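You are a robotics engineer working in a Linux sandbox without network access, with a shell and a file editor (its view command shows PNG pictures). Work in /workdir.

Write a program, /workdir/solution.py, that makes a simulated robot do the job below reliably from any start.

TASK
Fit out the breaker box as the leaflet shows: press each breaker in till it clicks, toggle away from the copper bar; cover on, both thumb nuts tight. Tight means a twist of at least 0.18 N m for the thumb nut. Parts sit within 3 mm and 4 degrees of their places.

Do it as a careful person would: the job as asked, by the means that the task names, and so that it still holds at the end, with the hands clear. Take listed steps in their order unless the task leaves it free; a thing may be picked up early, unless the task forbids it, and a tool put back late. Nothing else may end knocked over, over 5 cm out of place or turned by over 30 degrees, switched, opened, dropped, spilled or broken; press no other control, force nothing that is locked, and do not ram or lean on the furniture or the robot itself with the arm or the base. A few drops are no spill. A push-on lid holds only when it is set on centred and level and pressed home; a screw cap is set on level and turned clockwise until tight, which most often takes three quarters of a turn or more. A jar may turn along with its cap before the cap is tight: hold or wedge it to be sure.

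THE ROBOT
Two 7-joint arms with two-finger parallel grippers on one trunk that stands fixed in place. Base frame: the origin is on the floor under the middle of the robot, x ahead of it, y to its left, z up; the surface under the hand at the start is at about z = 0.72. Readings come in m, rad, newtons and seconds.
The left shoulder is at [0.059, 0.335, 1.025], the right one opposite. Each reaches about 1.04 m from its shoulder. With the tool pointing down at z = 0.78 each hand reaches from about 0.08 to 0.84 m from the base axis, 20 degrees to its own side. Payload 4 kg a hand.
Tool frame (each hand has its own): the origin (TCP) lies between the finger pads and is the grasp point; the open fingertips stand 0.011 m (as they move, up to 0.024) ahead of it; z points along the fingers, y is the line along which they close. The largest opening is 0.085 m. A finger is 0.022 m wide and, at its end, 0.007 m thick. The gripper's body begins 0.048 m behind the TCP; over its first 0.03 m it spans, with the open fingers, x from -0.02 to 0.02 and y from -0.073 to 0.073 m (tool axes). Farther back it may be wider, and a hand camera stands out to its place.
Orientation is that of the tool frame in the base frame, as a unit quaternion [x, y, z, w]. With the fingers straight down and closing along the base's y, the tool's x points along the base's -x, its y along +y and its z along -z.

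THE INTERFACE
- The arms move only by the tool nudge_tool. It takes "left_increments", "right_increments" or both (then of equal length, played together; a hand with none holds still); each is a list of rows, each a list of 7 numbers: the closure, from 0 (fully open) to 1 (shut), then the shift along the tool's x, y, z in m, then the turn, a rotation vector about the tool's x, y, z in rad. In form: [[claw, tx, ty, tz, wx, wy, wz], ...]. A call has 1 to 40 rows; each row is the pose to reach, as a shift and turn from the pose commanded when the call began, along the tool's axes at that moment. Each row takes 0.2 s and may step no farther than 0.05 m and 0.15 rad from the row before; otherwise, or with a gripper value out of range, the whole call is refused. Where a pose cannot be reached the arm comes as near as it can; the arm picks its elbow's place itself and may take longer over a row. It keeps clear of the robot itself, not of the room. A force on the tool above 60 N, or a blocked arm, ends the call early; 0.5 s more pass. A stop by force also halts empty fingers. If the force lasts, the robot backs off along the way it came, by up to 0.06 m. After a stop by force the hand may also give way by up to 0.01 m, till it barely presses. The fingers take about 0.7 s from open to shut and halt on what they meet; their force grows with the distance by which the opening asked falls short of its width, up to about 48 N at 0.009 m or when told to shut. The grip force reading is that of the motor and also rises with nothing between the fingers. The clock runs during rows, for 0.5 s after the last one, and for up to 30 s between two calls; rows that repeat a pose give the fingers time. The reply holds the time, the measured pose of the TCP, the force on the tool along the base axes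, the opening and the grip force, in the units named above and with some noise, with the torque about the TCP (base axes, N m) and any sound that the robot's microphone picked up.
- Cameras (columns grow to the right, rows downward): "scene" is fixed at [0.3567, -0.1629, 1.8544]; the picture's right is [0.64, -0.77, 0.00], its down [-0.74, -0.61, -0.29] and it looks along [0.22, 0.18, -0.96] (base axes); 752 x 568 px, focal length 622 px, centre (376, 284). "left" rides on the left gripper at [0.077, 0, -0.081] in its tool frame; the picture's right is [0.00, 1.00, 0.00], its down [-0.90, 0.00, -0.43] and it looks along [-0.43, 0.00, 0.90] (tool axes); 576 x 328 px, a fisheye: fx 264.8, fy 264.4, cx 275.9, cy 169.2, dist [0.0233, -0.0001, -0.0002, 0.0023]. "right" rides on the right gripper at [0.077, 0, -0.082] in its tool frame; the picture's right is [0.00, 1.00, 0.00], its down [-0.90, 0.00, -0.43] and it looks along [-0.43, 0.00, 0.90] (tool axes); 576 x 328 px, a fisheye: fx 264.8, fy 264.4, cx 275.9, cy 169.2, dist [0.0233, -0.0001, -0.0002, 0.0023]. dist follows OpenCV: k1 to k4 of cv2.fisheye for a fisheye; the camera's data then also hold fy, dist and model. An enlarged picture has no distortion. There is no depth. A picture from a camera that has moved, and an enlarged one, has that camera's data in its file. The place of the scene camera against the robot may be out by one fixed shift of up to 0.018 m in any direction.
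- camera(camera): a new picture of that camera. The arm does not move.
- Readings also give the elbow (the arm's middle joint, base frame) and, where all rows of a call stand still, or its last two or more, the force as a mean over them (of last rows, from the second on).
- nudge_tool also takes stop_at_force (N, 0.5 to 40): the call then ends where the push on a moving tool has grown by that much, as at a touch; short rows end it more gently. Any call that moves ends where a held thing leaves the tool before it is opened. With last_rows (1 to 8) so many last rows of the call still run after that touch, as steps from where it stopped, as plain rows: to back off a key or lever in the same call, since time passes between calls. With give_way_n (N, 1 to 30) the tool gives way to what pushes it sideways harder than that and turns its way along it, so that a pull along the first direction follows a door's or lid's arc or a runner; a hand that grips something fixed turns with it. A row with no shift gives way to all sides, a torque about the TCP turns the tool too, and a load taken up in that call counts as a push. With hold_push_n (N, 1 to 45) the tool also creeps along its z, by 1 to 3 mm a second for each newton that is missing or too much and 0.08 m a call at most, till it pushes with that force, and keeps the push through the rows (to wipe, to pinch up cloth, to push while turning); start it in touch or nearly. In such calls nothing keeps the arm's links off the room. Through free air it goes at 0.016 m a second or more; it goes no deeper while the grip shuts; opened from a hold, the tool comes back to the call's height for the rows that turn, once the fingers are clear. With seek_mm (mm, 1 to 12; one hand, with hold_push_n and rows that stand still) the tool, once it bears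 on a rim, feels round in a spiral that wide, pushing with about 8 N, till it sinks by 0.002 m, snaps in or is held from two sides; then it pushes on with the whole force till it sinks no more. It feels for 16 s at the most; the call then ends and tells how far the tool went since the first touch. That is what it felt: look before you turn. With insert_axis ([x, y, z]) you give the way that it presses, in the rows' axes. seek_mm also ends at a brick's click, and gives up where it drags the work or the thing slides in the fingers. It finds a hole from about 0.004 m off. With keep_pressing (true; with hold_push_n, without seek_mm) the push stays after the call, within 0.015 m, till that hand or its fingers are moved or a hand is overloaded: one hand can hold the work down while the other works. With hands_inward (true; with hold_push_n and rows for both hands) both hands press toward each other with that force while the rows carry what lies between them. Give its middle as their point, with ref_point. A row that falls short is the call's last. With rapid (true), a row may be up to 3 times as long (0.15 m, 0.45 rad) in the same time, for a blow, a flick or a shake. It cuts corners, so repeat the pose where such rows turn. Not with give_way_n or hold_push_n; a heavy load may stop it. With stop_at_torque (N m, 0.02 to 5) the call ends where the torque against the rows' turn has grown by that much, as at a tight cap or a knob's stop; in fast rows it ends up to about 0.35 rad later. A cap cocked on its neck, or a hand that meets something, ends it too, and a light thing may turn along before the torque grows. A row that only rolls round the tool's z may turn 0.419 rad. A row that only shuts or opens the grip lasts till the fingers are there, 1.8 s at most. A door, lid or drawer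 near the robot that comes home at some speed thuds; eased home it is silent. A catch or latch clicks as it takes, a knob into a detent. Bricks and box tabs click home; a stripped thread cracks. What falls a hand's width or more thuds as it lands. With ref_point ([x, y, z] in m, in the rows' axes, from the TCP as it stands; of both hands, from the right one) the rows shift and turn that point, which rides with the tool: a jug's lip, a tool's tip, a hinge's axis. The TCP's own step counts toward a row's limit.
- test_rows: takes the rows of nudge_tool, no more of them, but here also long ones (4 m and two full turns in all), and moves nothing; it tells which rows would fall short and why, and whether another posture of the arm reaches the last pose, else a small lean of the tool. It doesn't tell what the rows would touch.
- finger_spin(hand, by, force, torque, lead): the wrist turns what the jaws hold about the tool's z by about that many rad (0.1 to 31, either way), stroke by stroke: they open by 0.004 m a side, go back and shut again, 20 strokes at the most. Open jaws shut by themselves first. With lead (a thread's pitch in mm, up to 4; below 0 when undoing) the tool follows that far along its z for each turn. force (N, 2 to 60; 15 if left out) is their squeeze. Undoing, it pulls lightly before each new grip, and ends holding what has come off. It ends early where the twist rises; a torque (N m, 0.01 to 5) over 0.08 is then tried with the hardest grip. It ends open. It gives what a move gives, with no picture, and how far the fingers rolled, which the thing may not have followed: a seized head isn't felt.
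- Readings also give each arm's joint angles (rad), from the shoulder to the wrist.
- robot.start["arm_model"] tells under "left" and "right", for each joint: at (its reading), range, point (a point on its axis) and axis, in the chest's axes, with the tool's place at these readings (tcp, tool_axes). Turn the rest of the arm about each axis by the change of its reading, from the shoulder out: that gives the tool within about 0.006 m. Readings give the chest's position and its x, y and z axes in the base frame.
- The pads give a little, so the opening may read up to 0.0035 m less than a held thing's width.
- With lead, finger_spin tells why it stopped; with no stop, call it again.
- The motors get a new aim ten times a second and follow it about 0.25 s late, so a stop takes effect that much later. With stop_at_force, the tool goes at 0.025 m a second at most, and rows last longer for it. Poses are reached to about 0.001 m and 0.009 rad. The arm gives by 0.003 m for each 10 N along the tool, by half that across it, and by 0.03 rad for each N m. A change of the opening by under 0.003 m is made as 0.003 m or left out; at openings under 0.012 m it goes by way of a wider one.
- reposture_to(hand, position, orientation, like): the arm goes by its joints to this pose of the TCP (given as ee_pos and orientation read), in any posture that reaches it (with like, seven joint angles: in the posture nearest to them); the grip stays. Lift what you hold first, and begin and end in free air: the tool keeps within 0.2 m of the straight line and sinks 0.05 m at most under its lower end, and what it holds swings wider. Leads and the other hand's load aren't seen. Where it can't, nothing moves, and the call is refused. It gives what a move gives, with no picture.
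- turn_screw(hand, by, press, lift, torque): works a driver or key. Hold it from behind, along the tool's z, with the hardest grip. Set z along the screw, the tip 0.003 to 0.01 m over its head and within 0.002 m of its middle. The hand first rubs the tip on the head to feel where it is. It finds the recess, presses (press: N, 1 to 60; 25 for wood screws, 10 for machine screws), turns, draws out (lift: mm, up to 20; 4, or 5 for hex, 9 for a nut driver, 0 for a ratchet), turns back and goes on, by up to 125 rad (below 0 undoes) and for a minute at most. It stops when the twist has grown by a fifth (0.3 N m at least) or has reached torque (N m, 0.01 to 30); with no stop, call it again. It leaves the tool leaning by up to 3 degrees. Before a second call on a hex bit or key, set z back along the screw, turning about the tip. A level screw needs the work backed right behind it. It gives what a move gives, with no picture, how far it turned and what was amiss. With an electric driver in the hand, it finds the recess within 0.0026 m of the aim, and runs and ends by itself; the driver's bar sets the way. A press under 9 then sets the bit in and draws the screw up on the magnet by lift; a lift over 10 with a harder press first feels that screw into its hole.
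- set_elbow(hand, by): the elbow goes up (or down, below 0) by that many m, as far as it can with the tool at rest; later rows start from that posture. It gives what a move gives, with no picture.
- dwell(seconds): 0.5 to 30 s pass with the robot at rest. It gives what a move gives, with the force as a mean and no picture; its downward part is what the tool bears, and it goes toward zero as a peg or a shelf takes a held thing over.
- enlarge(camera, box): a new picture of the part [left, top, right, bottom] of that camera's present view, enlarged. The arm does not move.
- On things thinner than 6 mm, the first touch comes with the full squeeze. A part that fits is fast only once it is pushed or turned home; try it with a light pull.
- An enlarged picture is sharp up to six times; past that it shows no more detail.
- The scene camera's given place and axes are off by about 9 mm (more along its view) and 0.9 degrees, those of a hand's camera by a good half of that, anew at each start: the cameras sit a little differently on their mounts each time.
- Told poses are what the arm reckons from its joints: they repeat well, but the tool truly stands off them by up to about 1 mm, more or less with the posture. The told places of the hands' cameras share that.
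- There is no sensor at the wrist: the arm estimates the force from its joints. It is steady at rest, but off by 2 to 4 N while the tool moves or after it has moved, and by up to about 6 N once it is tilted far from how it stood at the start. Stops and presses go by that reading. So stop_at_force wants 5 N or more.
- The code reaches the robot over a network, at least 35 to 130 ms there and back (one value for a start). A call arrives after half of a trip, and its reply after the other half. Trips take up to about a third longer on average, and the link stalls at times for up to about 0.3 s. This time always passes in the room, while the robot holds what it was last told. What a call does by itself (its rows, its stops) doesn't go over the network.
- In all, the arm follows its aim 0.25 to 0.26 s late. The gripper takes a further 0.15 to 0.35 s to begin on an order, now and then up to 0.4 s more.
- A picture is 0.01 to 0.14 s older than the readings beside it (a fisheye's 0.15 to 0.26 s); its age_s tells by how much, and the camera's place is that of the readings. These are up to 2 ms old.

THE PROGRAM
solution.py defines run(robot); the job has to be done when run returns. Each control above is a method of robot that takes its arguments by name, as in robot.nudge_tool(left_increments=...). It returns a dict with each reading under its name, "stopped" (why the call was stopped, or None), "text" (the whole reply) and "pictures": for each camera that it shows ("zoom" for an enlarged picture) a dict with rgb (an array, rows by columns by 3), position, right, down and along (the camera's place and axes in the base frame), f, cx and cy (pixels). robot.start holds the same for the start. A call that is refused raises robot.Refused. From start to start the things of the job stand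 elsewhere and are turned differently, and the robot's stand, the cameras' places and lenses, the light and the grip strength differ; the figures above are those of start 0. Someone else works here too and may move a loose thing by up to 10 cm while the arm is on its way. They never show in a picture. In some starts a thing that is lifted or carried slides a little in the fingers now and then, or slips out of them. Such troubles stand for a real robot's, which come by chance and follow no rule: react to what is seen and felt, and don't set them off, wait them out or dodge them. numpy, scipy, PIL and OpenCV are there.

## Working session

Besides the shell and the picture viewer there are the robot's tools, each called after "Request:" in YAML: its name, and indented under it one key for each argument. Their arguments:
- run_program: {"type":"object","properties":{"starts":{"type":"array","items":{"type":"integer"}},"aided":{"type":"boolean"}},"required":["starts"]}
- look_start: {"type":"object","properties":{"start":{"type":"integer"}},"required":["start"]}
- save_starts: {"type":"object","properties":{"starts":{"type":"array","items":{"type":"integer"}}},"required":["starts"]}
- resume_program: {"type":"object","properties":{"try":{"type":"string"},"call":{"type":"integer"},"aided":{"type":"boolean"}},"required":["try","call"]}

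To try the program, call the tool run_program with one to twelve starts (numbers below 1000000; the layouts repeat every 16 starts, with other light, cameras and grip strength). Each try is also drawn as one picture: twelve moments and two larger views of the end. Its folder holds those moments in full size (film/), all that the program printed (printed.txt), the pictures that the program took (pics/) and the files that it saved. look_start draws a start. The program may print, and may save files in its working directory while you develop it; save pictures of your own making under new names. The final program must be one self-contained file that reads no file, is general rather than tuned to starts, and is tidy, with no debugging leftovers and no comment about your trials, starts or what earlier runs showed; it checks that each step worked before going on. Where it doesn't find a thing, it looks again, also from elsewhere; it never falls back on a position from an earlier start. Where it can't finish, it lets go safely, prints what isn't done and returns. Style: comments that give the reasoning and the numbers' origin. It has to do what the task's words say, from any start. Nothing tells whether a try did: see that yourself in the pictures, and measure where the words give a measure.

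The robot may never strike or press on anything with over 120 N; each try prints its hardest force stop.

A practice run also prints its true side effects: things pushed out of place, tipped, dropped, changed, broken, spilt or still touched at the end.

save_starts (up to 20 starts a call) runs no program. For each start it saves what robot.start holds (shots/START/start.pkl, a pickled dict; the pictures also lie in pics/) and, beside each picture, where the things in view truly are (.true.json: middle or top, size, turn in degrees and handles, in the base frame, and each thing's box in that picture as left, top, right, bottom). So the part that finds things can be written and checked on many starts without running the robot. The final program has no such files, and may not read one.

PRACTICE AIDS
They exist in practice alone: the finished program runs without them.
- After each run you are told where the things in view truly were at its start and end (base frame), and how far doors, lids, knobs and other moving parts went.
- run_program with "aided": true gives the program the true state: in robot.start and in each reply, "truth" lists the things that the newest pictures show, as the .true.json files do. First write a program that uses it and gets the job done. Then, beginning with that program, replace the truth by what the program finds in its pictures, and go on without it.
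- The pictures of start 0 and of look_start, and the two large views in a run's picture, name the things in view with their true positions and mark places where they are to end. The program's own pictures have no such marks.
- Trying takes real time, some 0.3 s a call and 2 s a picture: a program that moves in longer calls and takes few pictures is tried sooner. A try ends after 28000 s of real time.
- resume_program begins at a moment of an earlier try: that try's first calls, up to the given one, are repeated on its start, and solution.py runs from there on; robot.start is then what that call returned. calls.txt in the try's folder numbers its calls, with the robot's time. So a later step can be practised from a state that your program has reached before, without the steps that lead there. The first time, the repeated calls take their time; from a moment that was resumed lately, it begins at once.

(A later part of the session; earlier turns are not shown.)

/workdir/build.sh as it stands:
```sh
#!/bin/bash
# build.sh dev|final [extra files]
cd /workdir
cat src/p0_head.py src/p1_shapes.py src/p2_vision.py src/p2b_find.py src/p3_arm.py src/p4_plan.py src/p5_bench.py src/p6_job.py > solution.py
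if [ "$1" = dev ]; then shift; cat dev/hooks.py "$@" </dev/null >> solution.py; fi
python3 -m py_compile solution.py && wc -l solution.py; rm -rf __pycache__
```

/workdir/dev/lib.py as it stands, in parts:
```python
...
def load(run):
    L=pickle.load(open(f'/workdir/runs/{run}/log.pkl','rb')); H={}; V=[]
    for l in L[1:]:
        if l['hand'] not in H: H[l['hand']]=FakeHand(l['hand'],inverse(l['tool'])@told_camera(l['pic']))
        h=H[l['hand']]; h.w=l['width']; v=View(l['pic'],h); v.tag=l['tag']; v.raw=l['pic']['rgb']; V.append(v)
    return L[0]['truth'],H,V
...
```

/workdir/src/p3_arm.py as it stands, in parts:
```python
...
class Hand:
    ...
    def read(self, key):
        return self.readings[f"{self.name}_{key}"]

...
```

```bash
cd /workdir && cat src/p1_shapes.py
```

```text
# ---------------------------------------------------------------------------- shapes

def block(x, y, z):
    return np.array(list(product(x, y, z)), float)


def circle(radius, z, x=0.0, y=0.0, count=16):
    angles = np.arange(count + 1) * 2 * np.pi / count
    return np.c_[x + radius * np.cos(angles), y + radius * np.sin(angles), np.full(count + 1, z)]


def cylinder(radius, z, x=0.0, y=0.0, count=16):
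    return np.vstack([circle(radius, level, x, y, count) for level in z])


def chamfered(x, y, z, size):
    """A block whose upper and upright edges are cut off."""
    inner_x, inner_y, wall = (x[0] + size, x[1] - size), (y[0] + size, y[1] - size), (z[0], z[1] - size)
    return np.vstack([block(x, inner_y, wall), block(inner_x, y, wall), block(inner_x, inner_y, z)])


def mirrored(parts, axis):
    """The parts, and their mirror images across one axis."""
    flip = np.where(np.arange(3) == axis, -1, 1)
    return [np.array(part, float) * sign for part in parts for sign in (1, flip)]


def steps_along(a, b, spacing):
    count = max(1, round(np.linalg.norm(b - a) / spacing))
    return a + (np.arange(count)[:, None] + 0.5) / count * (b - a)


class Shape:
    """A thing as convex solids, each given by its corners in mm.

    Its edges are sampled for the fit to a picture: those of the solids, but for the
    `plain` ones that show none to rely on, and the further `lines`.
    """

    def __init__(self, solids=(), plain=(), lines=(), spacing=4.0):
        hulls = [ConvexHull(np.array(corners) * MM) for corners in (*solids, *plain)]
        faces = [np.unique(hull.equations.round(7), axis=0) for hull in hulls]
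        self.planes = np.vstack(faces)
        self.firsts = np.cumsum([0] + [len(f) for f in faces[:-1]])
        self.corners = np.vstack([hull.points[hull.vertices] for hull in hulls])
        self.bounds = np.array([self.corners.min(axis=0), self.corners.max(axis=0)])
        self.middle = self.bounds.mean(axis=0)
        self.radius = np.linalg.norm(self.corners - self.middle, axis=1).max()
        self.hulls, self.spacing = hulls, spacing * MM
        samples = [np.empty((0, 12))]
        for index, hull in enumerate(hulls):
            for a, b, first, second in self.edges_of(hull):
                points = steps_along(a, b, spacing * MM)
                # Where an edge touches another solid, it is a seam or lies in a dark corner.
                free = np.delete(self.depths(points), index, axis=1).min(axis=1, initial=1) > 0.6 * MM
                if index < len(solids):
                    samples += [np.r_[p, unit(b - a), first, second] for p in points[free]]
        for line in lines:
            line = np.array(line) * MM
            for a, b in zip(line, line[1:]):
                samples += [np.r_[p, unit(b - a), np.zeros(6)] for p in steps_along(a, b, spacing * MM)]
        self.points, self.tangents, *self.normals = np.split(np.vstack(samples), 4, axis=1)

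    @cached_property
    def skin(self):
        """Points all over the surface, the corners among them."""
        points = []
        for hull in self.hulls:
            for a, b, c in hull.points[hull.simplices]:
                count = int(np.linalg.norm([a - b, b - c, c - a], axis=1).max() / self.spacing) + 1
                i, j = np.array(np.triu_indices(count + 1))[:, :, None] / count
                points.append(a + j * (b - a) + i * (c - b))
        points = np.vstack(points)
        firsts = np.unique(np.rint(points / self.spacing), axis=0, return_index=True)[1]
        return np.vstack([points[firsts], self.corners])

    @staticmethod
    def edges_of(hull):
        for face, neighbours in enumerate(hull.neighbors):
            for corner, other in enumerate(neighbours):
                first, second = hull.equations[[face, other], :3]
                if face < other and first @ second < 0.9999:
                    yield *hull.points[np.delete(hull.simplices[face], corner)], first, second

    def depths(self, points):
        """How far each point lies outside each solid, at least."""
        return np.maximum.reduceat(points @ self.planes[:, :3].T + self.planes[:, 3], self.firsts, axis=1)

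    def hides(self, eye, points, margin=-0.3 * MM):
        """Whether the solids, grown by the margin, lie between the eye and each point."""
        height = self.planes[:, :3] @ eye + self.planes[:, 3] - margin
        rate = (points - eye) @ self.planes[:, :3].T
        crossing = -height / np.where(np.abs(rate) < 1e-12, 1e-12, rate)
        enter = np.maximum.reduceat(np.where(rate < 0, crossing, 0), self.firsts, axis=1)
        leave = np.minimum.reduceat(np.where(rate < 0, 1, np.minimum(crossing, 1)), self.firsts, axis=1)
        return np.any(enter < leave, axis=1)


# The sizes below were measured in the hand cameras' pictures and with the fingers.
PITCH = 25.4                               # of the slots
BOX_TOP = 65.6
STUD_X, STUD_TOP = 130.0, 77.0
SEAT = 12.8                                # a breaker's base over the box's, once clicked in
SHOULDER, NOSE_TOP = 50.2, 65.3


def breaker_solids(slots):
    """Body, foot, nose and toggle.

    x across its thickness, y toward the notch for the copper bar, z up from its base.
    """
    def sides(inset):
        return inset - slots * PITCH / 2, slots * PITCH / 2 - inset

    return [block(sides(0.6), (-37, 37), (9.1, SHOULDER)),
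            np.vstack([block(sides(1.5), (-37, 21.1), (1.4, 9.1)), block(sides(2.9), (-35.8, 21.1), (0,))]),
            np.vstack([block(sides(1.1), (-20, 20), (SHOULDER, 63.9)), block(sides(1.1), (-18.6, 18.6), (NOSE_TOP,))]),
            chamfered(sides(5.4), (-15, -5), (NOSE_TOP, 74.4), 1.5)]


def breaker_shape(slots, test_button):
    """A breaker with its rivets, and either a test button or a label and terminal screws."""
    solids = breaker_solids(slots)
    lines = mirrored([circle(2.2, slots * PITCH / 2, y, z, 6)[:, [2, 0, 1]] for y, z in ((28, 42.6), (-27.8, 18))], 0)
    if test_button:
        solids.append(chamfered((-5.9, 5.9), (10, 17), (NOSE_TOP, 68.4), 1))
    else:
        lines.append([(x, y, NOSE_TOP) for x, y in ((-9, -3), (9, -3), (9, 8), (-9, 8), (-9, -3))])
        lines += [circle(4.5, SHOULDER + 0.3, (k + 0.5 - slots / 2) * PITCH, -29, 8) for k in range(slots)]
    return Shape(solids, lines=lines, spacing=3.5)


def slot_seat(before, slots):
    """Where a breaker sits in the box, with so many of the eight slots taken to its left."""
    return np.array([(before + slots / 2 - 4) * PITCH, 0.0, SEAT])


# The cover has the same axes as the box; z up from its underside.
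PLATE, HANDLE_Y, HANDLE_TOP = 2.5, 52.0, 27.0
COVER_SOLIDS = (mirrored([block((-153, 153), (21, 83), (0, PLATE)),
                          chamfered((-30, 30), (HANDLE_Y - 6, HANDLE_Y + 6), (PLATE, HANDLE_TOP), 3)], 1)
                + mirrored([block((103, 153), (-21, 21), (0, PLATE))], 0))
COVER = Shape(COVER_SOLIDS, lines=mirrored([circle(4.5, PLATE, STUD_X, count=12)], 0), spacing=6)

# The nut's z runs along its thread, up from the hub's end. It takes six turns of 1 mm.
HUB, NUT_TOP, THREAD = 5.0, 17.0, 6.0
NUT_SOLIDS = [cylinder(13.7, (HUB, NUT_TOP), count=24), cylinder(9, (0, HUB))]
NUT = Shape(NUT_SOLIDS, lines=[circle(5, 0, count=10), circle(3.35, NUT_TOP, count=10)], spacing=3)
# The hole is countersunk at the hub's end, where the thread starts, and plain at the other.
COUNTERSINK, BORE = (Shape(plain=NUT_SOLIDS, lines=[rim], spacing=1.5) for rim in (circle(5, 0), circle(3.35, NUT_TOP)))
NUT_SEAT = BOX_TOP + PLATE


def box_shape(widths=(), covered=False, nuts=()):
    """The box with breakers of these widths in it, perhaps the cover, and nuts on these sides.

    x along the slots from left to right, y toward the copper bar, z up from its base.
    The cover has 1.5 mm of play on the studs, so its edges tell nothing of the box.
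    """
    taken = sum(widths)
    breakers = [solid + slot_seat(sum(widths[:k]), slots)
                for k, slots in enumerate(widths) for solid in breaker_solids(slots)]
    bar = [block(((taken - 4) * PITCH - 0.2, 101.8), (23.3, 35.9), (SEAT, 19.8))] if taken < 8 else []
    return Shape(mirrored([block((-149.9, 149.9), (77.2, 79.9), (0, BOX_TOP))], 1)
                 + mirrored([block((147.2, 149.9), (-79.9, 79.9), (0, BOX_TOP)),
                             block((116, 147.2), (-13.6, 13.6), (63.3, 65.3))], 0) + bar + breakers,
                 plain=mirrored([block((-104, 104), (38, 43.5), (0, 26))], 1)
                 + mirrored([cylinder(3, (65, STUD_TOP), STUD_X, count=8)], 0)
                 + [block((-150, 150), (-80, 80), (0, 2)), block((-104, 104), (-38, 38), (0, SEAT))]
                 + [solid + (0, 0, BOX_TOP) for solid in COVER_SOLIDS if covered]
                 + [cylinder(14, (NUT_SEAT, NUT_SEAT + THREAD + NUT_TOP), side * STUD_X) for side in nuts],
                 spacing=5)


BOX = box_shape()
UNDER_TABS = Shape(plain=mirrored([block((114, 150), (-15.6, 15.6), (0, BOX_TOP))], 0))     # with 2 mm to spare


def fingertip(opening):
    """How far the tips stand ahead of the TCP: each finger swings on a link of 57.15 mm."""
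    return (np.sqrt(57.15 ** 2 - (opening / MM / 2 - 5.44) ** 2) - 32.4) * MM


@lru_cache(maxsize=None)
def gripper_shape(millimetres):
    """The fingers at an opening, and the palm, in the tool frame."""
    y, tip = millimetres / 2, fingertip(millimetres * MM) / MM
    finger = [block((-11, 11), (y, y + 7.5), (tip - 37.5, tip)),
              block((-7.5, 7.5), (y + 7.5, y + 12.5), (tip - 44, tip - 6)),
              np.vstack([block((-19.5, 19.5), (y + 2, y + 28), (tip - 44,)),
                         block((-19.5, 19.5), (5, 67), (-92, -76))])]
    return Shape(plain=mirrored(finger, 1) + [block((-20, 20), (-41, 41), (-100, -48))], spacing=7)


# What lies behind the palm: its housing, the camera with its bracket, and the wrist.
WRIST = Shape(plain=[cylinder(38, (-100, -140), count=12), block((-54, -28), (-15, 15), (-118, -82)),
                     block((60, 105), (-20, 20), (-120, -75)), block((0, 86), (-50, 50), (-165, -134)),
                     cylinder(55, (-140, -360), count=12)], spacing=18)

# The open pads' outlines as the hand's own camera sees them.
PADS = Shape(plain=[block((-20, 20), (-41, 41), (-100, -60))], spacing=1, lines=mirrored(
    [[(-11, 42.6, -24), (-11, 42.6, 3)], [(-4, 42.6, 10.9), (4, 42.6, 10.9)],
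     [(9.5, 43.5, 9.4), (9.5, 48.5, 9.4)], [(11, 49.05, 0), (11, 49.05, 5)]], 1))

# The board that the kit lies on, and the leaflet that leans behind it, each from the table up.
BOARD = Shape([block((-480, 480), (-160, 160), (0, 12))], spacing=12)
LEAFLET = Shape([[(x, y, z) for x in (-210, 210) for y, z in ((0, 0), (135, 265), (190, 0))]], spacing=12)
# In the board's frame: the table top, and the stud wall that its far right corner is cut out for.
TABLE_TOP = block((-620, 590), (-460, 360), (0,)) * MM
WALL = Shape(plain=[block((460, 900), (170, 500), (0, 900))], spacing=100)
```

```bash
cd /workdir && rm -rf runs/0[0-3]*/pics && ./build.sh final && awk 'length>120' solution.py | wc -l && grep -n -i "start [0-9]\|trial\|debug\|truth\|open(\|pickle\|TODO" solution.py; python3 -m pyflakes solution.py 2>&1 | head; df -h . | tail -1
```

```text
2159 solution.py
0
1355:            views, trials = [hand.look()], []
1358:                trials.append((calibrate(hand, views, None, (6, 6, 4, 2, 1, 1), [1] * 6)[1], hand.mount))
1359:            hand.mount = max(trials, key=lambda trial: trial[0])[1]
python3.13: No module named pyflakes
/dev/vda        252G  7.2G   74G   9% /
```

Request:
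run_program:
  starts: [72,73,74,75,76,77,78,79,80,81,82,83]

```text
start 72: the program ran to its end; ended at 1460 s after 525 calls; force stops 0; side effects: none; picture: runs/041_start72/film.png
truly, at the start (base frame, m): breaker cover middle [0.595, -0.31, 0.753], turned -90.0 degrees; double breaker middle [0.748, 0.414, 0.757], turned 44.0 degrees; ground-fault breaker middle [0.743, 0.333, 0.744], turned -42.0 degrees; single breaker middle [0.731, 0.094, 0.744], turned 179.0 degrees; single breaker middle [0.462, 0.302, 0.741], turned -180.0 degrees; ground-fault breaker middle [0.737, 0.19, 0.744], turned 137.0 degrees; single breaker middle [0.639, 0.445, 0.744], turned -25.0 degrees; single breaker middle [0.737, -0.02, 0.744], turned -135.0 degrees; thumb nut middle [0.793, -0.318, 0.74], turned 94.0 degrees; thumb nut middle [0.721, -0.24, 0.74], turned -15.0 degrees; breaker box middle [0.595, 0.03, 0.771], turned -90.0 degrees; breaker box kit board middle [0.64, -0.01, 0.73], turned -90.0 degrees
truly, at the end (base frame, m): breaker cover middle [0.595, 0.031, 0.811], turned -90.0 degrees; double breaker middle [0.595, 0.106, 0.782], turned -90.0 degrees; ground-fault breaker middle [0.595, 0.068, 0.782], turned -90.0 degrees; single breaker middle [0.595, -0.034, 0.782], turned -90.0 degrees; single breaker middle [0.595, 0.043, 0.782], turned -90.0 degrees; ground-fault breaker middle [0.595, -0.008, 0.782], turned -90.0 degrees; single breaker middle [0.595, 0.017, 0.782], turned -91.0 degrees; single breaker middle [0.595, -0.059, 0.782], turned -90.0 degrees; thumb nut middle [0.595, -0.099, 0.809], turned 113.0 degrees; thumb nut middle [0.595, 0.159, 0.809], turned -161.0 degrees
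Trouble: the grip on the single breaker is 0 mm wide.
Done.

start 73: the program ran to its end; ended at 1318 s after 480 calls; force stops 0; side effects: none; picture: runs/041_start73/film.png
truly, at the start (base frame, m): breaker cover middle [0.595, -0.21, 0.753], turned -90.0 degrees; double breaker middle [0.582, 0.359, 0.757], turned 141.0 degrees; ground-fault breaker middle [0.751, 0.148, 0.744], turned 13.0 degrees; single breaker middle [0.725, 0.376, 0.744], turned 165.0 degrees; single breaker middle [0.61, 0.449, 0.744], turned -68.0 degrees; ground-fault breaker middle [0.751, 0.595, 0.74], turned 90.0 degrees; single breaker middle [0.521, 0.463, 0.744], turned -98.0 degrees; single breaker middle [0.75, 0.478, 0.744], turned 24.0 degrees; thumb nut middle [0.777, -0.297, 0.74], turned -60.0 degrees; thumb nut middle [0.71, -0.062, 0.74], turned -58.0 degrees; breaker box middle [0.595, 0.13, 0.771], turned -90.0 degrees; breaker box kit board middle [0.639, 0.09, 0.73], turned -90.0 degrees
truly, at the end (base frame, m): breaker cover middle [0.596, 0.13, 0.811], turned -91.0 degrees; double breaker middle [0.596, 0.206, 0.782], turned -90.0 degrees; ground-fault breaker middle [0.596, 0.092, 0.782], turned -90.0 degrees; single breaker middle [0.596, 0.067, 0.782], turned -90.0 degrees; single breaker middle [0.596, 0.117, 0.782], turned -90.0 degrees; ground-fault breaker middle [0.596, 0.168, 0.782], turned -90.0 degrees; single breaker middle [0.596, 0.143, 0.782], turned -90.0 degrees; single breaker middle [0.596, 0.041, 0.782], turned -90.0 degrees; thumb nut middle [0.596, 0.001, 0.809], turned 113.0 degrees; thumb nut middle [0.596, 0.259, 0.809], turned 163.0 degrees
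Done.

start 74: the program ran to its end; ended at 1626 s after 599 calls; force stops 0; side effects: none; picture: runs/041_start74/film.png
truly, at the start (base frame, m): breaker cover middle [0.595, -0.41, 0.753], turned -90.0 degrees; double breaker middle [0.725, 0.357, 0.757], turned -16.0 degrees; ground-fault breaker middle [0.466, 0.22, 0.742], turned 180.0 degrees; single breaker middle [0.591, 0.228, 0.744], turned 92.0 degrees; single breaker middle [0.653, 0.394, 0.74], turned 90.0 degrees; ground-fault breaker middle [0.83, 0.205, 0.739], turned 0.0 degrees; single breaker middle [0.524, 0.341, 0.744], turned 108.0 degrees; single breaker middle [0.601, 0.131, 0.744], turned 172.0 degrees; thumb nut middle [0.795, -0.385, 0.74], turned 14.0 degrees; thumb nut middle [0.722, -0.21, 0.74], turned -36.0 degrees; breaker box middle [0.595, -0.07, 0.771], turned -90.0 degrees; breaker box kit board middle [0.64, -0.11, 0.73], turned -90.0 degrees
truly, at the end (base frame, m): breaker cover middle [0.595, -0.07, 0.811], turned -90.0 degrees; double breaker middle [0.595, 0.007, 0.782], turned -90.0 degrees; ground-fault breaker middle [0.595, -0.031, 0.782], turned -90.0 degrees; single breaker middle [0.595, -0.057, 0.782], turned -90.0 degrees; single breaker middle [0.595, -0.133, 0.782], turned -90.0 degrees; ground-fault breaker middle [0.595, -0.108, 0.782], turned -90.0 degrees; single breaker middle [0.595, -0.082, 0.782], turned -90.0 degrees; single breaker middle [0.595, -0.158, 0.782], turned -90.0 degrees; thumb nut middle [0.595, -0.199, 0.809], turned 128.0 degrees; thumb nut middle [0.595, 0.059, 0.809], turned 31.0 degrees
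Trouble: the double breaker slipped in the left hand.
Trouble: the double breaker slipped in the left hand.
Trouble: the double breaker slipped in the right hand.
Trouble: the single breaker slipped in the left hand.
Trouble: the single breaker slipped in the right hand.
Done.

start 75: the program ran to its end; ended at 1632 s after 621 calls; force stops 0; side effects: none; picture: runs/041_start75/film.png
truly, at the start (base frame, m): breaker cover middle [0.595, -0.41, 0.753], turned -90.0 degrees; double breaker middle [0.769, 0.34, 0.757], turned -150.0 degrees; ground-fault breaker middle [0.6, 0.215, 0.744], turned 177.0 degrees; single breaker middle [0.831, 0.188, 0.739], turned 0.0 degrees; single breaker middle [0.603, 0.396, 0.739], turned 90.0 degrees; ground-fault breaker middle [0.651, 0.121, 0.744], turned 84.0 degrees; single breaker middle [0.732, 0.228, 0.744], turned -99.0 degrees; single breaker middle [0.731, -0.127, 0.744], turned 157.0 degrees; thumb nut middle [0.746, -0.213, 0.74], turned -70.0 degrees; thumb nut middle [0.767, -0.435, 0.74], turned 95.0 degrees; breaker box middle [0.595, -0.07, 0.771], turned -90.0 degrees; breaker box kit board middle [0.64, -0.11, 0.73], turned -90.0 degrees; breaker box leaflet middle [0.902, -0.11, 0.853], turned -90.0 degrees
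truly, at the end (base frame, m): breaker cover middle [0.596, -0.07, 0.811], turned -90.0 degrees; double breaker middle [0.595, 0.007, 0.782], turned -90.0 degrees; ground-fault breaker middle [0.595, -0.031, 0.782], turned -90.0 degrees; single breaker middle [0.596, -0.133, 0.782], turned -90.0 degrees; single breaker middle [0.595, -0.082, 0.782], turned -90.0 degrees; ground-fault breaker middle [0.596, -0.108, 0.782], turned -90.0 degrees; single breaker middle [0.595, -0.057, 0.782], turned -90.0 degrees; single breaker middle [0.596, -0.158, 0.782], turned -90.0 degrees; thumb nut middle [0.595, 0.059, 0.809], turned 5.0 degrees; thumb nut middle [0.596, -0.199, 0.809], turned -146.0 degrees
Trouble: the single breaker slipped in the left hand.
Trouble: the ground-fault breaker slipped in the right hand.
Trouble: the single breaker slipped in the left hand.
Trouble: the single breaker slipped in the right hand.
Trouble: the single breaker slipped in the right hand.
Done.

start 76: the program ran to its end; ended at 1323 s after 480 calls; force stops 0; side effects: none; picture: runs/041_start76/film.png
truly, at the start (base frame, m): breaker cover middle [0.595, -0.41, 0.753], turned -90.0 degrees; double breaker middle [0.709, 0.387, 0.753], turned 90.0 degrees; ground-fault breaker middle [0.634, 0.157, 0.744], turned 6.0 degrees; single breaker middle [0.787, 0.201, 0.744], turned -11.0 degrees; single breaker middle [0.722, 0.292, 0.744], turned -16.0 degrees; ground-fault breaker middle [0.737, -0.032, 0.744], turned -97.0 degrees; single breaker middle [0.642, 0.27, 0.744], turned -114.0 degrees; single breaker middle [0.714, 0.185, 0.744], turned -96.0 degrees; thumb nut middle [0.743, -0.146, 0.74], turned 172.0 degrees; thumb nut middle [0.762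, -0.372, 0.74], turned -134.0 degrees; breaker box middle [0.595, -0.07, 0.771], turned -90.0 degrees; breaker box kit board middle [0.64, -0.11, 0.73], turned -90.0 degrees
truly, at the end (base frame, m): breaker cover middle [0.595, -0.071, 0.811], turned -90.0 degrees; double breaker middle [0.595, 0.006, 0.782], turned -90.0 degrees; ground-fault breaker middle [0.595, -0.032, 0.782], turned -90.0 degrees; single breaker middle [0.596, -0.159, 0.782], turned -89.0 degrees; single breaker middle [0.596, -0.133, 0.782], turned -90.0 degrees; ground-fault breaker middle [0.596, -0.108, 0.782], turned -90.0 degrees; single breaker middle [0.595, -0.057, 0.782], turned -90.0 degrees; single breaker middle [0.596, -0.083, 0.782], turned -90.0 degrees; thumb nut middle [0.596, -0.199, 0.809], turned 130.0 degrees; thumb nut middle [0.595, 0.059, 0.809], turned 51.0 degrees
Done.

start 77: the program ran to its end; ended at 1535 s after 560 calls; force stops 0; side effects: none; picture: runs/041_start77/film.png
truly, at the start (base frame, m): breaker cover middle [0.595, -0.41, 0.753], turned -90.0 degrees; double breaker middle [0.692, 0.251, 0.757], turned 26.0 degrees; ground-fault breaker middle [0.604, 0.188, 0.744], turned -152.0 degrees; single breaker middle [0.628, 0.39, 0.74], turned 90.0 degrees; single breaker middle [0.662, 0.124, 0.744], turned -95.0 degrees; ground-fault breaker middle [0.461, 0.083, 0.74], turned -180.0 degrees; single breaker middle [0.458, 0.204, 0.739], turned 180.0 degrees; single breaker middle [0.8, 0.177, 0.744], turned 0.0 degrees; thumb nut middle [0.75, -0.223, 0.74], turned 164.0 degrees; thumb nut middle [0.811, -0.385, 0.733], turned -147.0 degrees; breaker box middle [0.595, -0.07, 0.771], turned -90.0 degrees;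 breaker box kit board middle [0.64, -0.11, 0.73], turned -90.0 degrees
truly, at the end (base frame, m): breaker cover middle [0.596, -0.07, 0.811], turned -90.0 degrees; double breaker middle [0.596, 0.006, 0.782], turned -90.0 degrees; ground-fault breaker middle [0.595, -0.108, 0.782], turned -90.0 degrees; single breaker middle [0.595, -0.134, 0.782], turned -90.0 degrees; single breaker middle [0.595, -0.057, 0.782], turned -90.0 degrees; ground-fault breaker middle [0.596, -0.032, 0.782], turned -90.0 degrees; single breaker middle [0.595, -0.083, 0.782], turned -90.0 degrees; single breaker middle [0.595, -0.159, 0.782], turned -90.0 degrees; thumb nut middle [0.596, 0.059, 0.809], turned -151.0 degrees; thumb nut middle [0.595, -0.199, 0.809], turned -30.0 degrees
Trouble: the ground-fault breaker slipped in the right hand.
Trouble: the thumb nut slipped in the right hand.
Done.

start 78: the program ran to its end; ended at 1450 s after 538 calls; force stops 0; side effects: none; picture: runs/041_start78/film.png
truly, at the start (base frame, m): breaker cover middle [0.595, -0.36, 0.753], turned -90.0 degrees; double breaker middle [0.821, 0.27, 0.753], turned 0.0 degrees; ground-fault breaker middle [0.489, 0.263, 0.744], turned 47.0 degrees; single breaker middle [0.675, 0.283, 0.744], turned 130.0 degrees; single breaker middle [0.582, 0.45, 0.739], turned 90.0 degrees; ground-fault breaker middle [0.722, -0.036, 0.744], turned -168.0 degrees; single breaker middle [0.56, 0.257, 0.769], turned 30.0 degrees; single breaker middle [0.706, 0.395, 0.744], turned 144.0 degrees; thumb nut middle [0.833, -0.363, 0.728], turned -21.0 degrees; thumb nut middle [0.739, -0.153, 0.74], turned -122.0 degrees; breaker box middle [0.595, -0.02, 0.771], turned -90.0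 degrees; breaker box kit board middle [0.64, -0.06, 0.73], turned -90.0 degrees; breaker box leaflet middle [0.903, -0.06, 0.853], turned -90.0 degrees
truly, at the end (base frame, m): breaker cover middle [0.597, -0.02, 0.811], turned -90.0 degrees; double breaker middle [0.596, 0.056, 0.782], turned -90.0 degrees; ground-fault breaker middle [0.596, 0.018, 0.782], turned -90.0 degrees; single breaker middle [0.596, -0.083, 0.782], turned -90.0 degrees; single breaker middle [0.596, -0.033, 0.782], turned -90.0 degrees; ground-fault breaker middle [0.596, -0.058, 0.782], turned -90.0 degrees; single breaker middle [0.596, -0.007, 0.782], turned -90.0 degrees; single breaker middle [0.596, -0.109, 0.782], turned -90.0 degrees; thumb nut middle [0.596, -0.149, 0.809], turned 90.0 degrees; thumb nut middle [0.596, 0.109, 0.809], turned 162.0 degrees
Trouble: the single breaker slipped in the right hand.
Trouble: the single breaker slipped in the left hand.
Trouble: the single breaker slipped in the right hand.
Trouble: the thumb nut slipped in the right hand.
Done.

start 79: the program ran to its end; ended at 1525 s after 546 calls; force stops 0; side effects: none; picture: runs/041_start79/film.png
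truly, at the start (base frame, m): breaker cover middle [0.595, -0.36, 0.753], turned -90.0 degrees; double breaker middle [0.703, 0.394, 0.757], turned -177.0 degrees; ground-fault breaker middle [0.494, 0.213, 0.744], turned 105.0 degrees; single breaker middle [0.624, 0.28, 0.744], turned 78.0 degrees; single breaker middle [0.568, 0.395, 0.744], turned -51.0 degrees; ground-fault breaker middle [0.768, 0.228, 0.744], turned 3.0 degrees; single breaker middle [0.762, 0.396, 0.769], turned -169.0 degrees; single breaker middle [0.756, -0.123, 0.744], turned 14.0 degrees; thumb nut middle [0.765, -0.431, 0.74], turned -167.0 degrees; thumb nut middle [0.78, -0.383, 0.74], turned -111.0 degrees; breaker box middle [0.595, -0.02, 0.771], turned -90.0 degrees; breaker box kit board middle [0.64, -0.06, 0.73], turned -90.0 degrees
truly, at the end (base frame, m): breaker cover middle [0.595, -0.021, 0.811], turned -90.0 degrees; double breaker middle [0.596, 0.056, 0.782], turned -90.0 degrees; ground-fault breaker middle [0.596, 0.018, 0.782], turned -90.0 degrees; single breaker middle [0.596, -0.083, 0.782], turned -90.0 degrees; single breaker middle [0.596, -0.033, 0.782], turned -90.0 degrees; ground-fault breaker middle [0.596, -0.058, 0.782], turned -90.0 degrees; single breaker middle [0.596, -0.007, 0.782], turned -90.0 degrees; single breaker middle [0.596, -0.109, 0.782], turned -90.0 degrees; thumb nut middle [0.595, 0.109, 0.809], turned -137.0 degrees; thumb nut middle [0.596, -0.149, 0.809], turned -144.0 degrees
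Trouble: the ground-fault breaker slipped in the right hand.
Trouble: the single breaker slipped in the right hand.
Trouble: the single breaker slipped in the left hand.
Trouble: the single breaker slipped in the right hand.
Trouble: the single breaker slipped in the right hand.
Trouble: the single breaker slipped in the right hand.
Done.

start 80: the program ran to its end; ended at 1631 s after 590 calls; force stops 0; side effects: none; picture: runs/041_start80/film.png
truly, at the start (base frame, m): breaker cover middle [0.595, -0.41, 0.753], turned -90.0 degrees; double breaker middle [0.626, 0.138, 0.757], turned -20.0 degrees; ground-fault breaker middle [0.463, 0.212, 0.741], turned -180.0 degrees; single breaker middle [0.745, 0.368, 0.744], turned 79.0 degrees; single breaker middle [0.477, 0.316, 0.744], turned -180.0 degrees; ground-fault breaker middle [0.771, 0.129, 0.744], turned 164.0 degrees; single breaker middle [0.628, 0.386, 0.741], turned 90.0 degrees; single breaker middle [0.821, 0.196, 0.74], turned 0.0 degrees; thumb nut middle [0.729, -0.378, 0.74], turned -161.0 degrees; thumb nut middle [0.745, -0.248, 0.74], turned 116.0 degrees; breaker box middle [0.595, -0.07, 0.771], turned -90.0 degrees; breaker box kit board middle [0.64, -0.11, 0.73], turned -90.0 degrees
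truly, at the end (base frame, m): breaker cover middle [0.596, -0.07, 0.811], turned -90.0 degrees; double breaker middle [0.596, 0.007, 0.782], turned -90.0 degrees; ground-fault breaker middle [0.596, -0.031, 0.782], turned -90.0 degrees; single breaker middle [0.596, -0.133, 0.782], turned -90.0 degrees; single breaker middle [0.596, -0.057, 0.782], turned -90.0 degrees; ground-fault breaker middle [0.596, -0.108, 0.782], turned -90.0 degrees; single breaker middle [0.596, -0.082, 0.782], turned -90.0 degrees; single breaker middle [0.596, -0.158, 0.782], turned -90.0 degrees; thumb nut middle [0.596, 0.06, 0.809], turned 53.0 degrees; thumb nut middle [0.596, -0.198, 0.809], turned -91.0 degrees
Trouble: the single breaker slipped in the left hand.
Trouble: the fingers met something on their way to the single breaker.
Trouble: the single breaker slipped in the left hand.
Trouble: the single breaker slipped in the left hand.
Trouble: the single breaker slipped in the right hand.
Trouble: the single breaker slipped in the left hand.
Trouble: the thumb nut slipped in the right hand.
Trouble: the thumb nut slipped in the right hand.
Done.

start 81: the program ran to its end; ended at 1724 s after 650 calls; force stops 0; side effects: none; picture: runs/041_start81/film.png
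truly, at the start (base frame, m): breaker cover middle [0.595, -0.26, 0.753], turned -90.0 degrees; double breaker middle [0.829, 0.301, 0.751], turned -5.0 degrees; ground-fault breaker middle [0.541, 0.533, 0.742], turned 90.0 degrees; single breaker middle [0.74, 0.491, 0.744], turned 162.0 degrees; single breaker middle [0.744, 0.29, 0.744], turned 122.0 degrees; ground-fault breaker middle [0.683, 0.404, 0.744], turned 92.0 degrees; single breaker middle [0.648, 0.328, 0.744], turned 128.0 degrees; single breaker middle [0.459, 0.257, 0.74], turned -180.0 degrees; thumb nut middle [0.734, -0.071, 0.74], turned -94.0 degrees; thumb nut middle [0.765, -0.21, 0.74], turned 83.0 degrees; breaker box middle [0.595, 0.08, 0.771], turned -90.0 degrees; breaker box kit board middle [0.639, 0.04, 0.73], turned -90.0 degrees
truly, at the end (base frame, m): breaker cover middle [0.595, 0.08, 0.811], turned -90.0 degrees; double breaker middle [0.595, 0.156, 0.782], turned -90.0 degrees; ground-fault breaker middle [0.595, 0.042, 0.782], turned -90.0 degrees; single breaker middle [0.595, 0.017, 0.782], turned -90.0 degrees; single breaker middle [0.595, 0.067, 0.782], turned -90.0 degrees; ground-fault breaker middle [0.595, 0.118, 0.782], turned -90.0 degrees; single breaker middle [0.595, 0.093, 0.782], turned -90.0 degrees; single breaker middle [0.595, -0.009, 0.782], turned -90.0 degrees; thumb nut middle [0.595, -0.049, 0.809], turned 28.0 degrees; thumb nut middle [0.595, 0.209, 0.809], turned 65.0 degrees
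Trouble: the double breaker slipped in the left hand.
Trouble: the double breaker touched down too early.
Trouble: the double breaker slipped in the left hand.
Trouble: the single breaker slipped in the left hand.
Trouble: the single breaker slipped in the left hand.
Trouble: the thumb nut slipped in the right hand.
Trouble: the thumb nut slipped in the left hand.
Done.

start 82: the program ran to its end; ended at 1351 s after 491 calls; force stops 0; side effects: none; picture: runs/041_start82/film.png
truly, at the start (base frame, m): breaker cover middle [0.645, -0.41, 0.753], turned -90.0 degrees; double breaker middle [0.749, 0.408, 0.751], turned 90.0 degrees; ground-fault breaker middle [0.592, 0.388, 0.741], turned 90.0 degrees; single breaker middle [0.62, 0.245, 0.744], turned 168.0 degrees; single breaker middle [0.525, 0.262, 0.744], turned -180.0 degrees; ground-fault breaker middle [0.681, 0.285, 0.744], turned 3.0 degrees; single breaker middle [0.764, 0.285, 0.744], turned 18.0 degrees; single breaker middle [0.77, 0.123, 0.744], turned 86.0 degrees; thumb nut middle [0.816, -0.266, 0.74], turned 176.0 degrees; thumb nut middle [0.762, -0.331, 0.74], turned 179.0 degrees; breaker box middle [0.645, -0.07, 0.771], turned -90.0 degrees; breaker box kit board middle [0.69, -0.11, 0.73], turned -90.0 degrees
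truly, at the end (base frame, m): breaker cover middle [0.646, -0.071, 0.811], turned -90.0 degrees; double breaker middle [0.646, 0.007, 0.782], turned -90.0 degrees; ground-fault breaker middle [0.646, -0.108, 0.782], turned -90.0 degrees; single breaker middle [0.646, -0.133, 0.782], turned -90.0 degrees; single breaker middle [0.646, -0.057, 0.782], turned -90.0 degrees; ground-fault breaker middle [0.646, -0.032, 0.782], turned -90.0 degrees; single breaker middle [0.646, -0.082, 0.782], turned -90.0 degrees; single breaker middle [0.646, -0.159, 0.782], turned -90.0 degrees; thumb nut middle [0.646, -0.199, 0.809], turned -35.0 degrees; thumb nut middle [0.646, 0.059, 0.809], turned -55.0 degrees
Trouble: the thumb nut has slid in the fingers.
Done.

start 83: the program ran to its end; ended at 1546 s after 580 calls; force stops 0; side effects: none; picture: runs/041_start83/film.png
truly, at the start (base frame, m): breaker cover middle [0.595, -0.31, 0.753], turned -90.0 degrees; double breaker middle [0.759, 0.465, 0.757], turned 125.0 degrees; ground-fault breaker middle [0.631, 0.477, 0.743], turned 90.0 degrees; single breaker middle [0.525, 0.24, 0.744], turned -39.0 degrees; single breaker middle [0.698, 0.289, 0.744], turned -141.0 degrees; ground-fault breaker middle [0.66, 0.228, 0.744], turned -89.0 degrees; single breaker middle [0.551, 0.369, 0.744], turned -58.0 degrees; single breaker middle [0.658, 0.387, 0.744], turned -88.0 degrees; thumb nut middle [0.758, -0.385, 0.74], turned 0.0 degrees; thumb nut middle [0.816, -0.35, 0.733], turned -86.0 degrees; breaker box middle [0.595, 0.03, 0.771], turned -90.0 degrees; breaker box kit board middle [0.64, -0.01, 0.73], turned -90.0 degrees
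truly, at the end (base frame, m): breaker cover middle [0.596, 0.029, 0.811], turned -90.0 degrees; double breaker middle [0.596, 0.107, 0.782], turned -90.0 degrees; ground-fault breaker middle [0.596, 0.069, 0.782], turned -90.0 degrees; single breaker middle [0.596, -0.058, 0.782], turned -90.0 degrees; single breaker middle [0.596, -0.033, 0.782], turned -90.0 degrees; ground-fault breaker middle [0.596, -0.008, 0.782], turned -90.0 degrees; single breaker middle [0.596, 0.018, 0.782], turned -90.0 degrees; single breaker middle [0.596, 0.043, 0.782], turned -90.0 degrees; thumb nut middle [0.596, 0.159, 0.809], turned -140.0 degrees; thumb nut middle [0.595, -0.099, 0.809], turned -101.0 degrees
Trouble: the ground-fault breaker slipped in the right hand.
Trouble: the thumb nut slipped in the right hand.
Trouble: the thumb nut slipped in the right hand.
Done.
```

View /workdir/runs/041_start80/film.png

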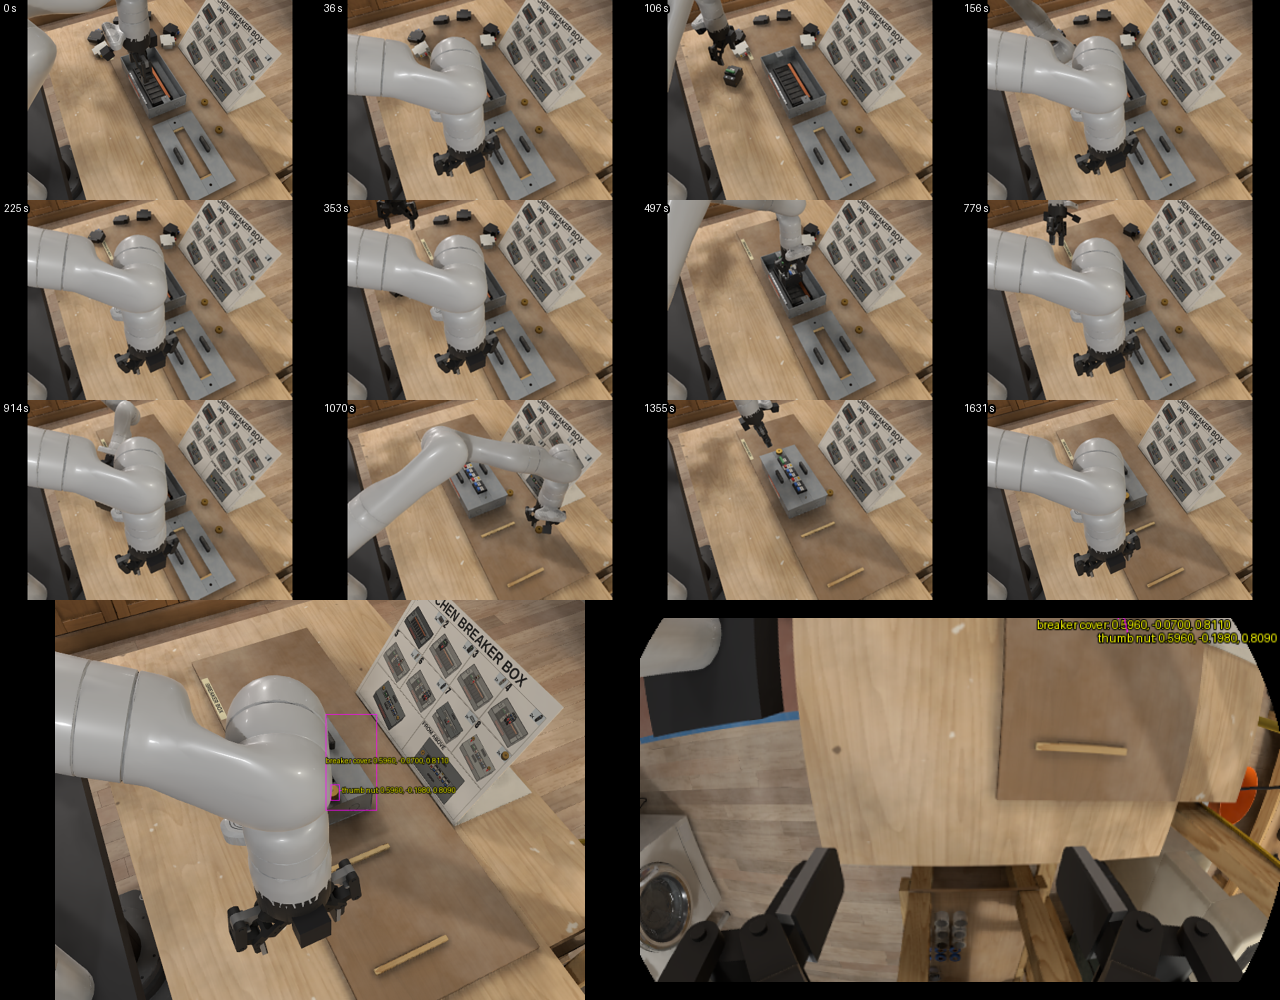

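```bash
cd /workdir; cp solution.py /tmp/final_041.py; ls runs/041_start80 runs/041_start80/film; ls runs/041_start80/pics | wc -l; tail -5 runs/041_start80/calls.txt
```

```text
runs/041_start80:
calls.txt
film
film.png
pics
printed.txt
solution.py

runs/041_start80/film:
00_0s.png
01_36s.png
02_106s.png
03_156s.png
04_225s.png
05_353s.png
06_497s.png
07_779s.png
08_914s.png
09_1070s.png
10_1355s.png
11_1631s.png
266
586 1623.1 s nudge_tool
587 1623.2 s enlarge
588 1624.7 s nudge_tool
589 1629.6 s nudge_tool
590 1631.0 s nudge_tool
```

```bash
cd /workdir && ls runs/041_start80/pics | tail -4; ls shots | tr '\n' ' '; python3 - <<'E'
import glob, cv2, numpy as np
ims=[]
for n in range(72,84):
    f=sorted(glob.glob(f'runs/041_start{n}/pics/*zoom*.png'))[-1]
    im=cv2.resize(cv2.imread(f),(400,400)); cv2.putText(im,str(n),(5,25),0,0.9,(0,255,255),2); ims.append(im)
cv2.imwrite('/tmp/ends.png',np.vstack([np.hstack(ims[i:i+4]) for i in (0,4,8)]))
E
```

```text
645_zoom.json
645_zoom.png
647_zoom.json
647_zoom.png
0 1 10 11 12 13 14 15 2 3 4 5 6 7 8 9 
```

View /tmp/ends.png

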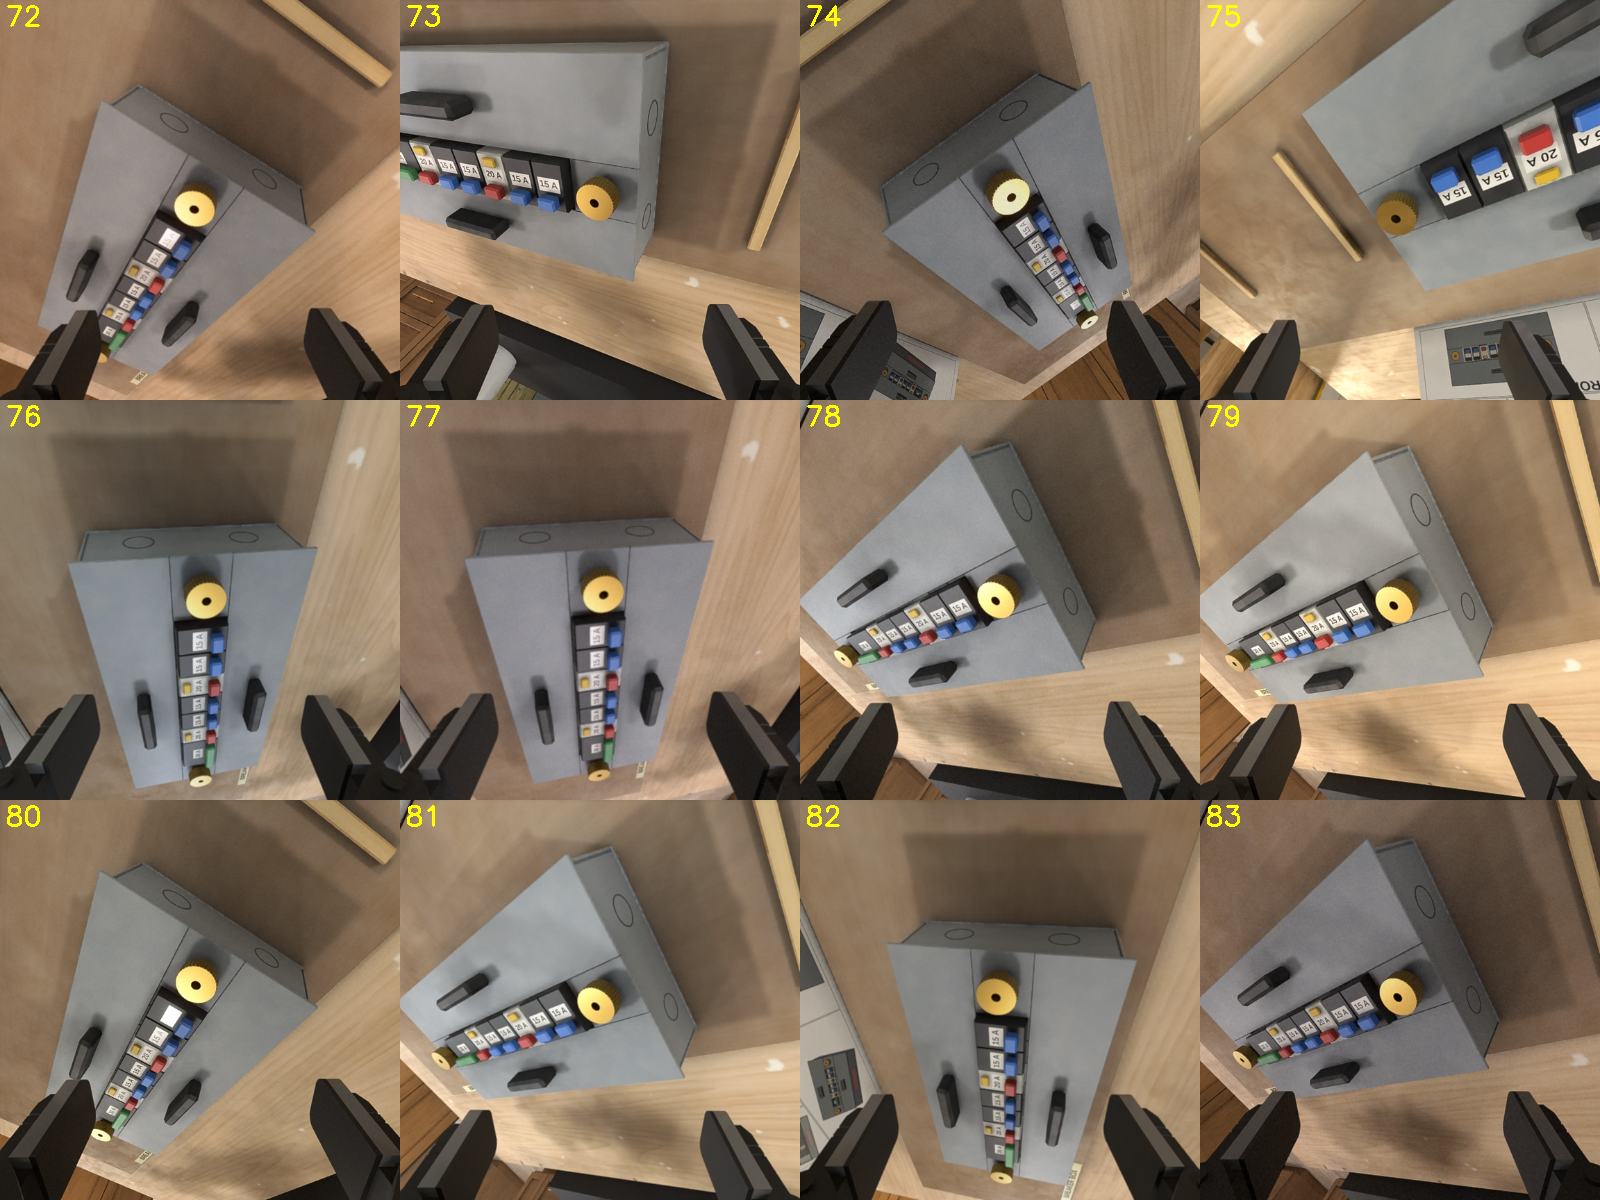

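```bash
cd /workdir && ls shots/0 shots/0/pics; python3 - <<'E'
import glob, json, cv2, numpy as np
# rectify the leaflet from the hand pictures of the last batch (best view of its face)
import re
ims=[]
boxes={72:(0.595,0.03),73:(0.595,0.13),74:(0.595,-0.07),75:(0.595,-0.07),76:(0.595,-0.07),77:(0.595,-0.07),78:(0.595,-0.02),79:(0.595,-0.02),80:(0.595,-0.07),81:(0.595,0.08),82:(0.645,-0.07),83:(0.595,0.03)}
print(open(sorted(glob.glob('runs/041_start72/pics/*zoom*.json'))[0]).read()[:600])
E
```

```text
shots/0:
pics
start.pkl

shots/0/pics:
000_left.json
000_left.png
000_left.true.json
000_right.json
000_right.png
000_right.true.json
000_scene.json
000_scene.png
000_scene.true.json
{"position": [0.3688, 0.3106, 1.1437], "right": [-0.0001, 1.0, -0.0001], "down": [0.9034, 0.0002, 0.4289], "along": [0.4289, -0.0, -0.9034], "f": 363.4, "cx": 290.0, "cy": 290.7, "age_s": 0.203}
```

```bash
cd /workdir && python3 - <<'E'
import glob, json, cv2, numpy as np
ims=[]
for n in range(16):
    d=f'shots/{n}/pics/'
    cam=json.load(open(d+'000_scene.json')); im=cv2.imread(d+'000_scene.png')
    T=json.load(open(d+'000_scene.true.json'))
    T=T if isinstance(T,list) else T.get('things',T)
    b=[t for t in T if 'board' in t.get('name','')][0]
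    m=np.array(b.get('middle') or b.get('top'))
    x0=m[0]+0.169; y0=m[1]
    P=np.array([[x0+0.135,y0+0.21,0.724+0.265],[x0+0.135,y0-0.21,0.724+0.265],[x0,y0-0.21,0.724],[x0,y0+0.21,0.724]])-cam['position']
    uv=np.c_[P@cam['right']/(P@cam['along'])*cam['f']+cam['cx'],P@cam['down']/(P@cam['along'])*cam['f']+cam['cy']]
    H=cv2.getPerspectiveTransform(uv.astype('f4'),np.float32([[0,0],[450,0],[450,320],[0,320]]))
    o=cv2.warpPerspective(im,H,(450,320),flags=cv2.INTER_CUBIC); cv2.putText(o,str(n),(5,25),0,0.8,(0,0,255),2); ims.append(o)
cv2.imwrite('/tmp/leaf.png',np.vstack([np.hstack(ims[i:i+4]) for i in (0,4,8,12)]))
E
```

```text
Traceback (most recent call last):
  File "<stdin>", line 10, in <module>
IndexError: too many indices for array: array is 0-dimensional, but 1 were indexed
```

View /tmp/leaf.png

```text
The path /tmp/leaf.png does not exist. Please provide a valid path.
```

```bash
cd /workdir && python3 - <<'E'
import json
T=json.load(open('shots/0/pics/000_scene.true.json')); print(json.dumps(T)[-900:])
E
```

```text
.766], "box": [240, 160, 274, 200]}, {"name": "single breaker", "centre": [0.821, 0.196, 0.74], "size": [0.025, 0.074, 0.075], "yaw": 0.0, "tilt": 96, "foot_top_z": [0.717, 0.763], "box": [366, 144, 406, 183]}, {"name": "thumb nut", "centre": [0.729, -0.378, 0.74], "size": [0.026, 0.026, 0.017], "yaw": -161.0, "tilt": 0, "foot_top_z": [0.732, 0.749], "box": [595, 373, 608, 388]}, {"name": "thumb nut", "centre": [0.745, -0.248, 0.74], "size": [0.026, 0.026, 0.017], "yaw": 116.0, "tilt": 0, "foot_top_z": [0.732, 0.749], "box": [537, 321, 553, 337]}, {"name": "breaker box", "centre": [0.595, -0.07, 0.771], "size": [0.3, 0.16, 0.078], "yaw": -90.0, "tilt": 0, "foot_top_z": [0.732, 0.809], "box": [328, 241, 516, 417]}, {"name": "breaker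 box kit board", "centre": [0.64, -0.11, 0.73], "size": [0.96, 0.32, 0.02], "yaw": -90.0, "tilt": 0, "foot_top_z": [0.72, 0.74], "box": [208, 126, 718, 568]}]}
```

```bash
cd /workdir && cat > /tmp/leaf.py <<'E'
import glob, json, cv2, numpy as np, sys
ims=[]
for n in range(16):
    d=f'shots/{n}/pics/'
    cam=json.load(open(d+'000_scene.json')); im=cv2.imread(d+'000_scene.png')
    T=[v for v in json.load(open(d+'000_scene.true.json')).values() if isinstance(v,list)][-1]
    m=np.array([t for t in T if 'board' in t['name']][0]['centre'])
    x0=m[0]+0.169; y0=m[1]
    P=np.array([[x0+0.135,y0+0.21,0.72+0.265],[x0+0.135,y0-0.21,0.72+0.265],[x0,y0-0.21,0.72],[x0,y0+0.21,0.72]])-cam['position']
    uv=np.c_[P@cam['right']/(P@cam['along'])*cam['f']+cam['cx'],P@cam['down']/(P@cam['along'])*cam['f']+cam['cy']]
    H=cv2.getPerspectiveTransform(uv.astype('f4'),np.float32([[0,0],[450,0],[450,320],[0,320]]))
    o=cv2.warpPerspective(im,H,(450,320),flags=cv2.INTER_CUBIC); cv2.putText(o,str(n),(5,25),0,0.8,(0,0,255),2); ims.append(o)
cv2.imwrite('/tmp/leaf.png',np.vstack([np.hstack(ims[i:i+4]) for i in (0,4,8,12)]))
E
python3 /tmp/leaf.py
```

```text
(no output)
```

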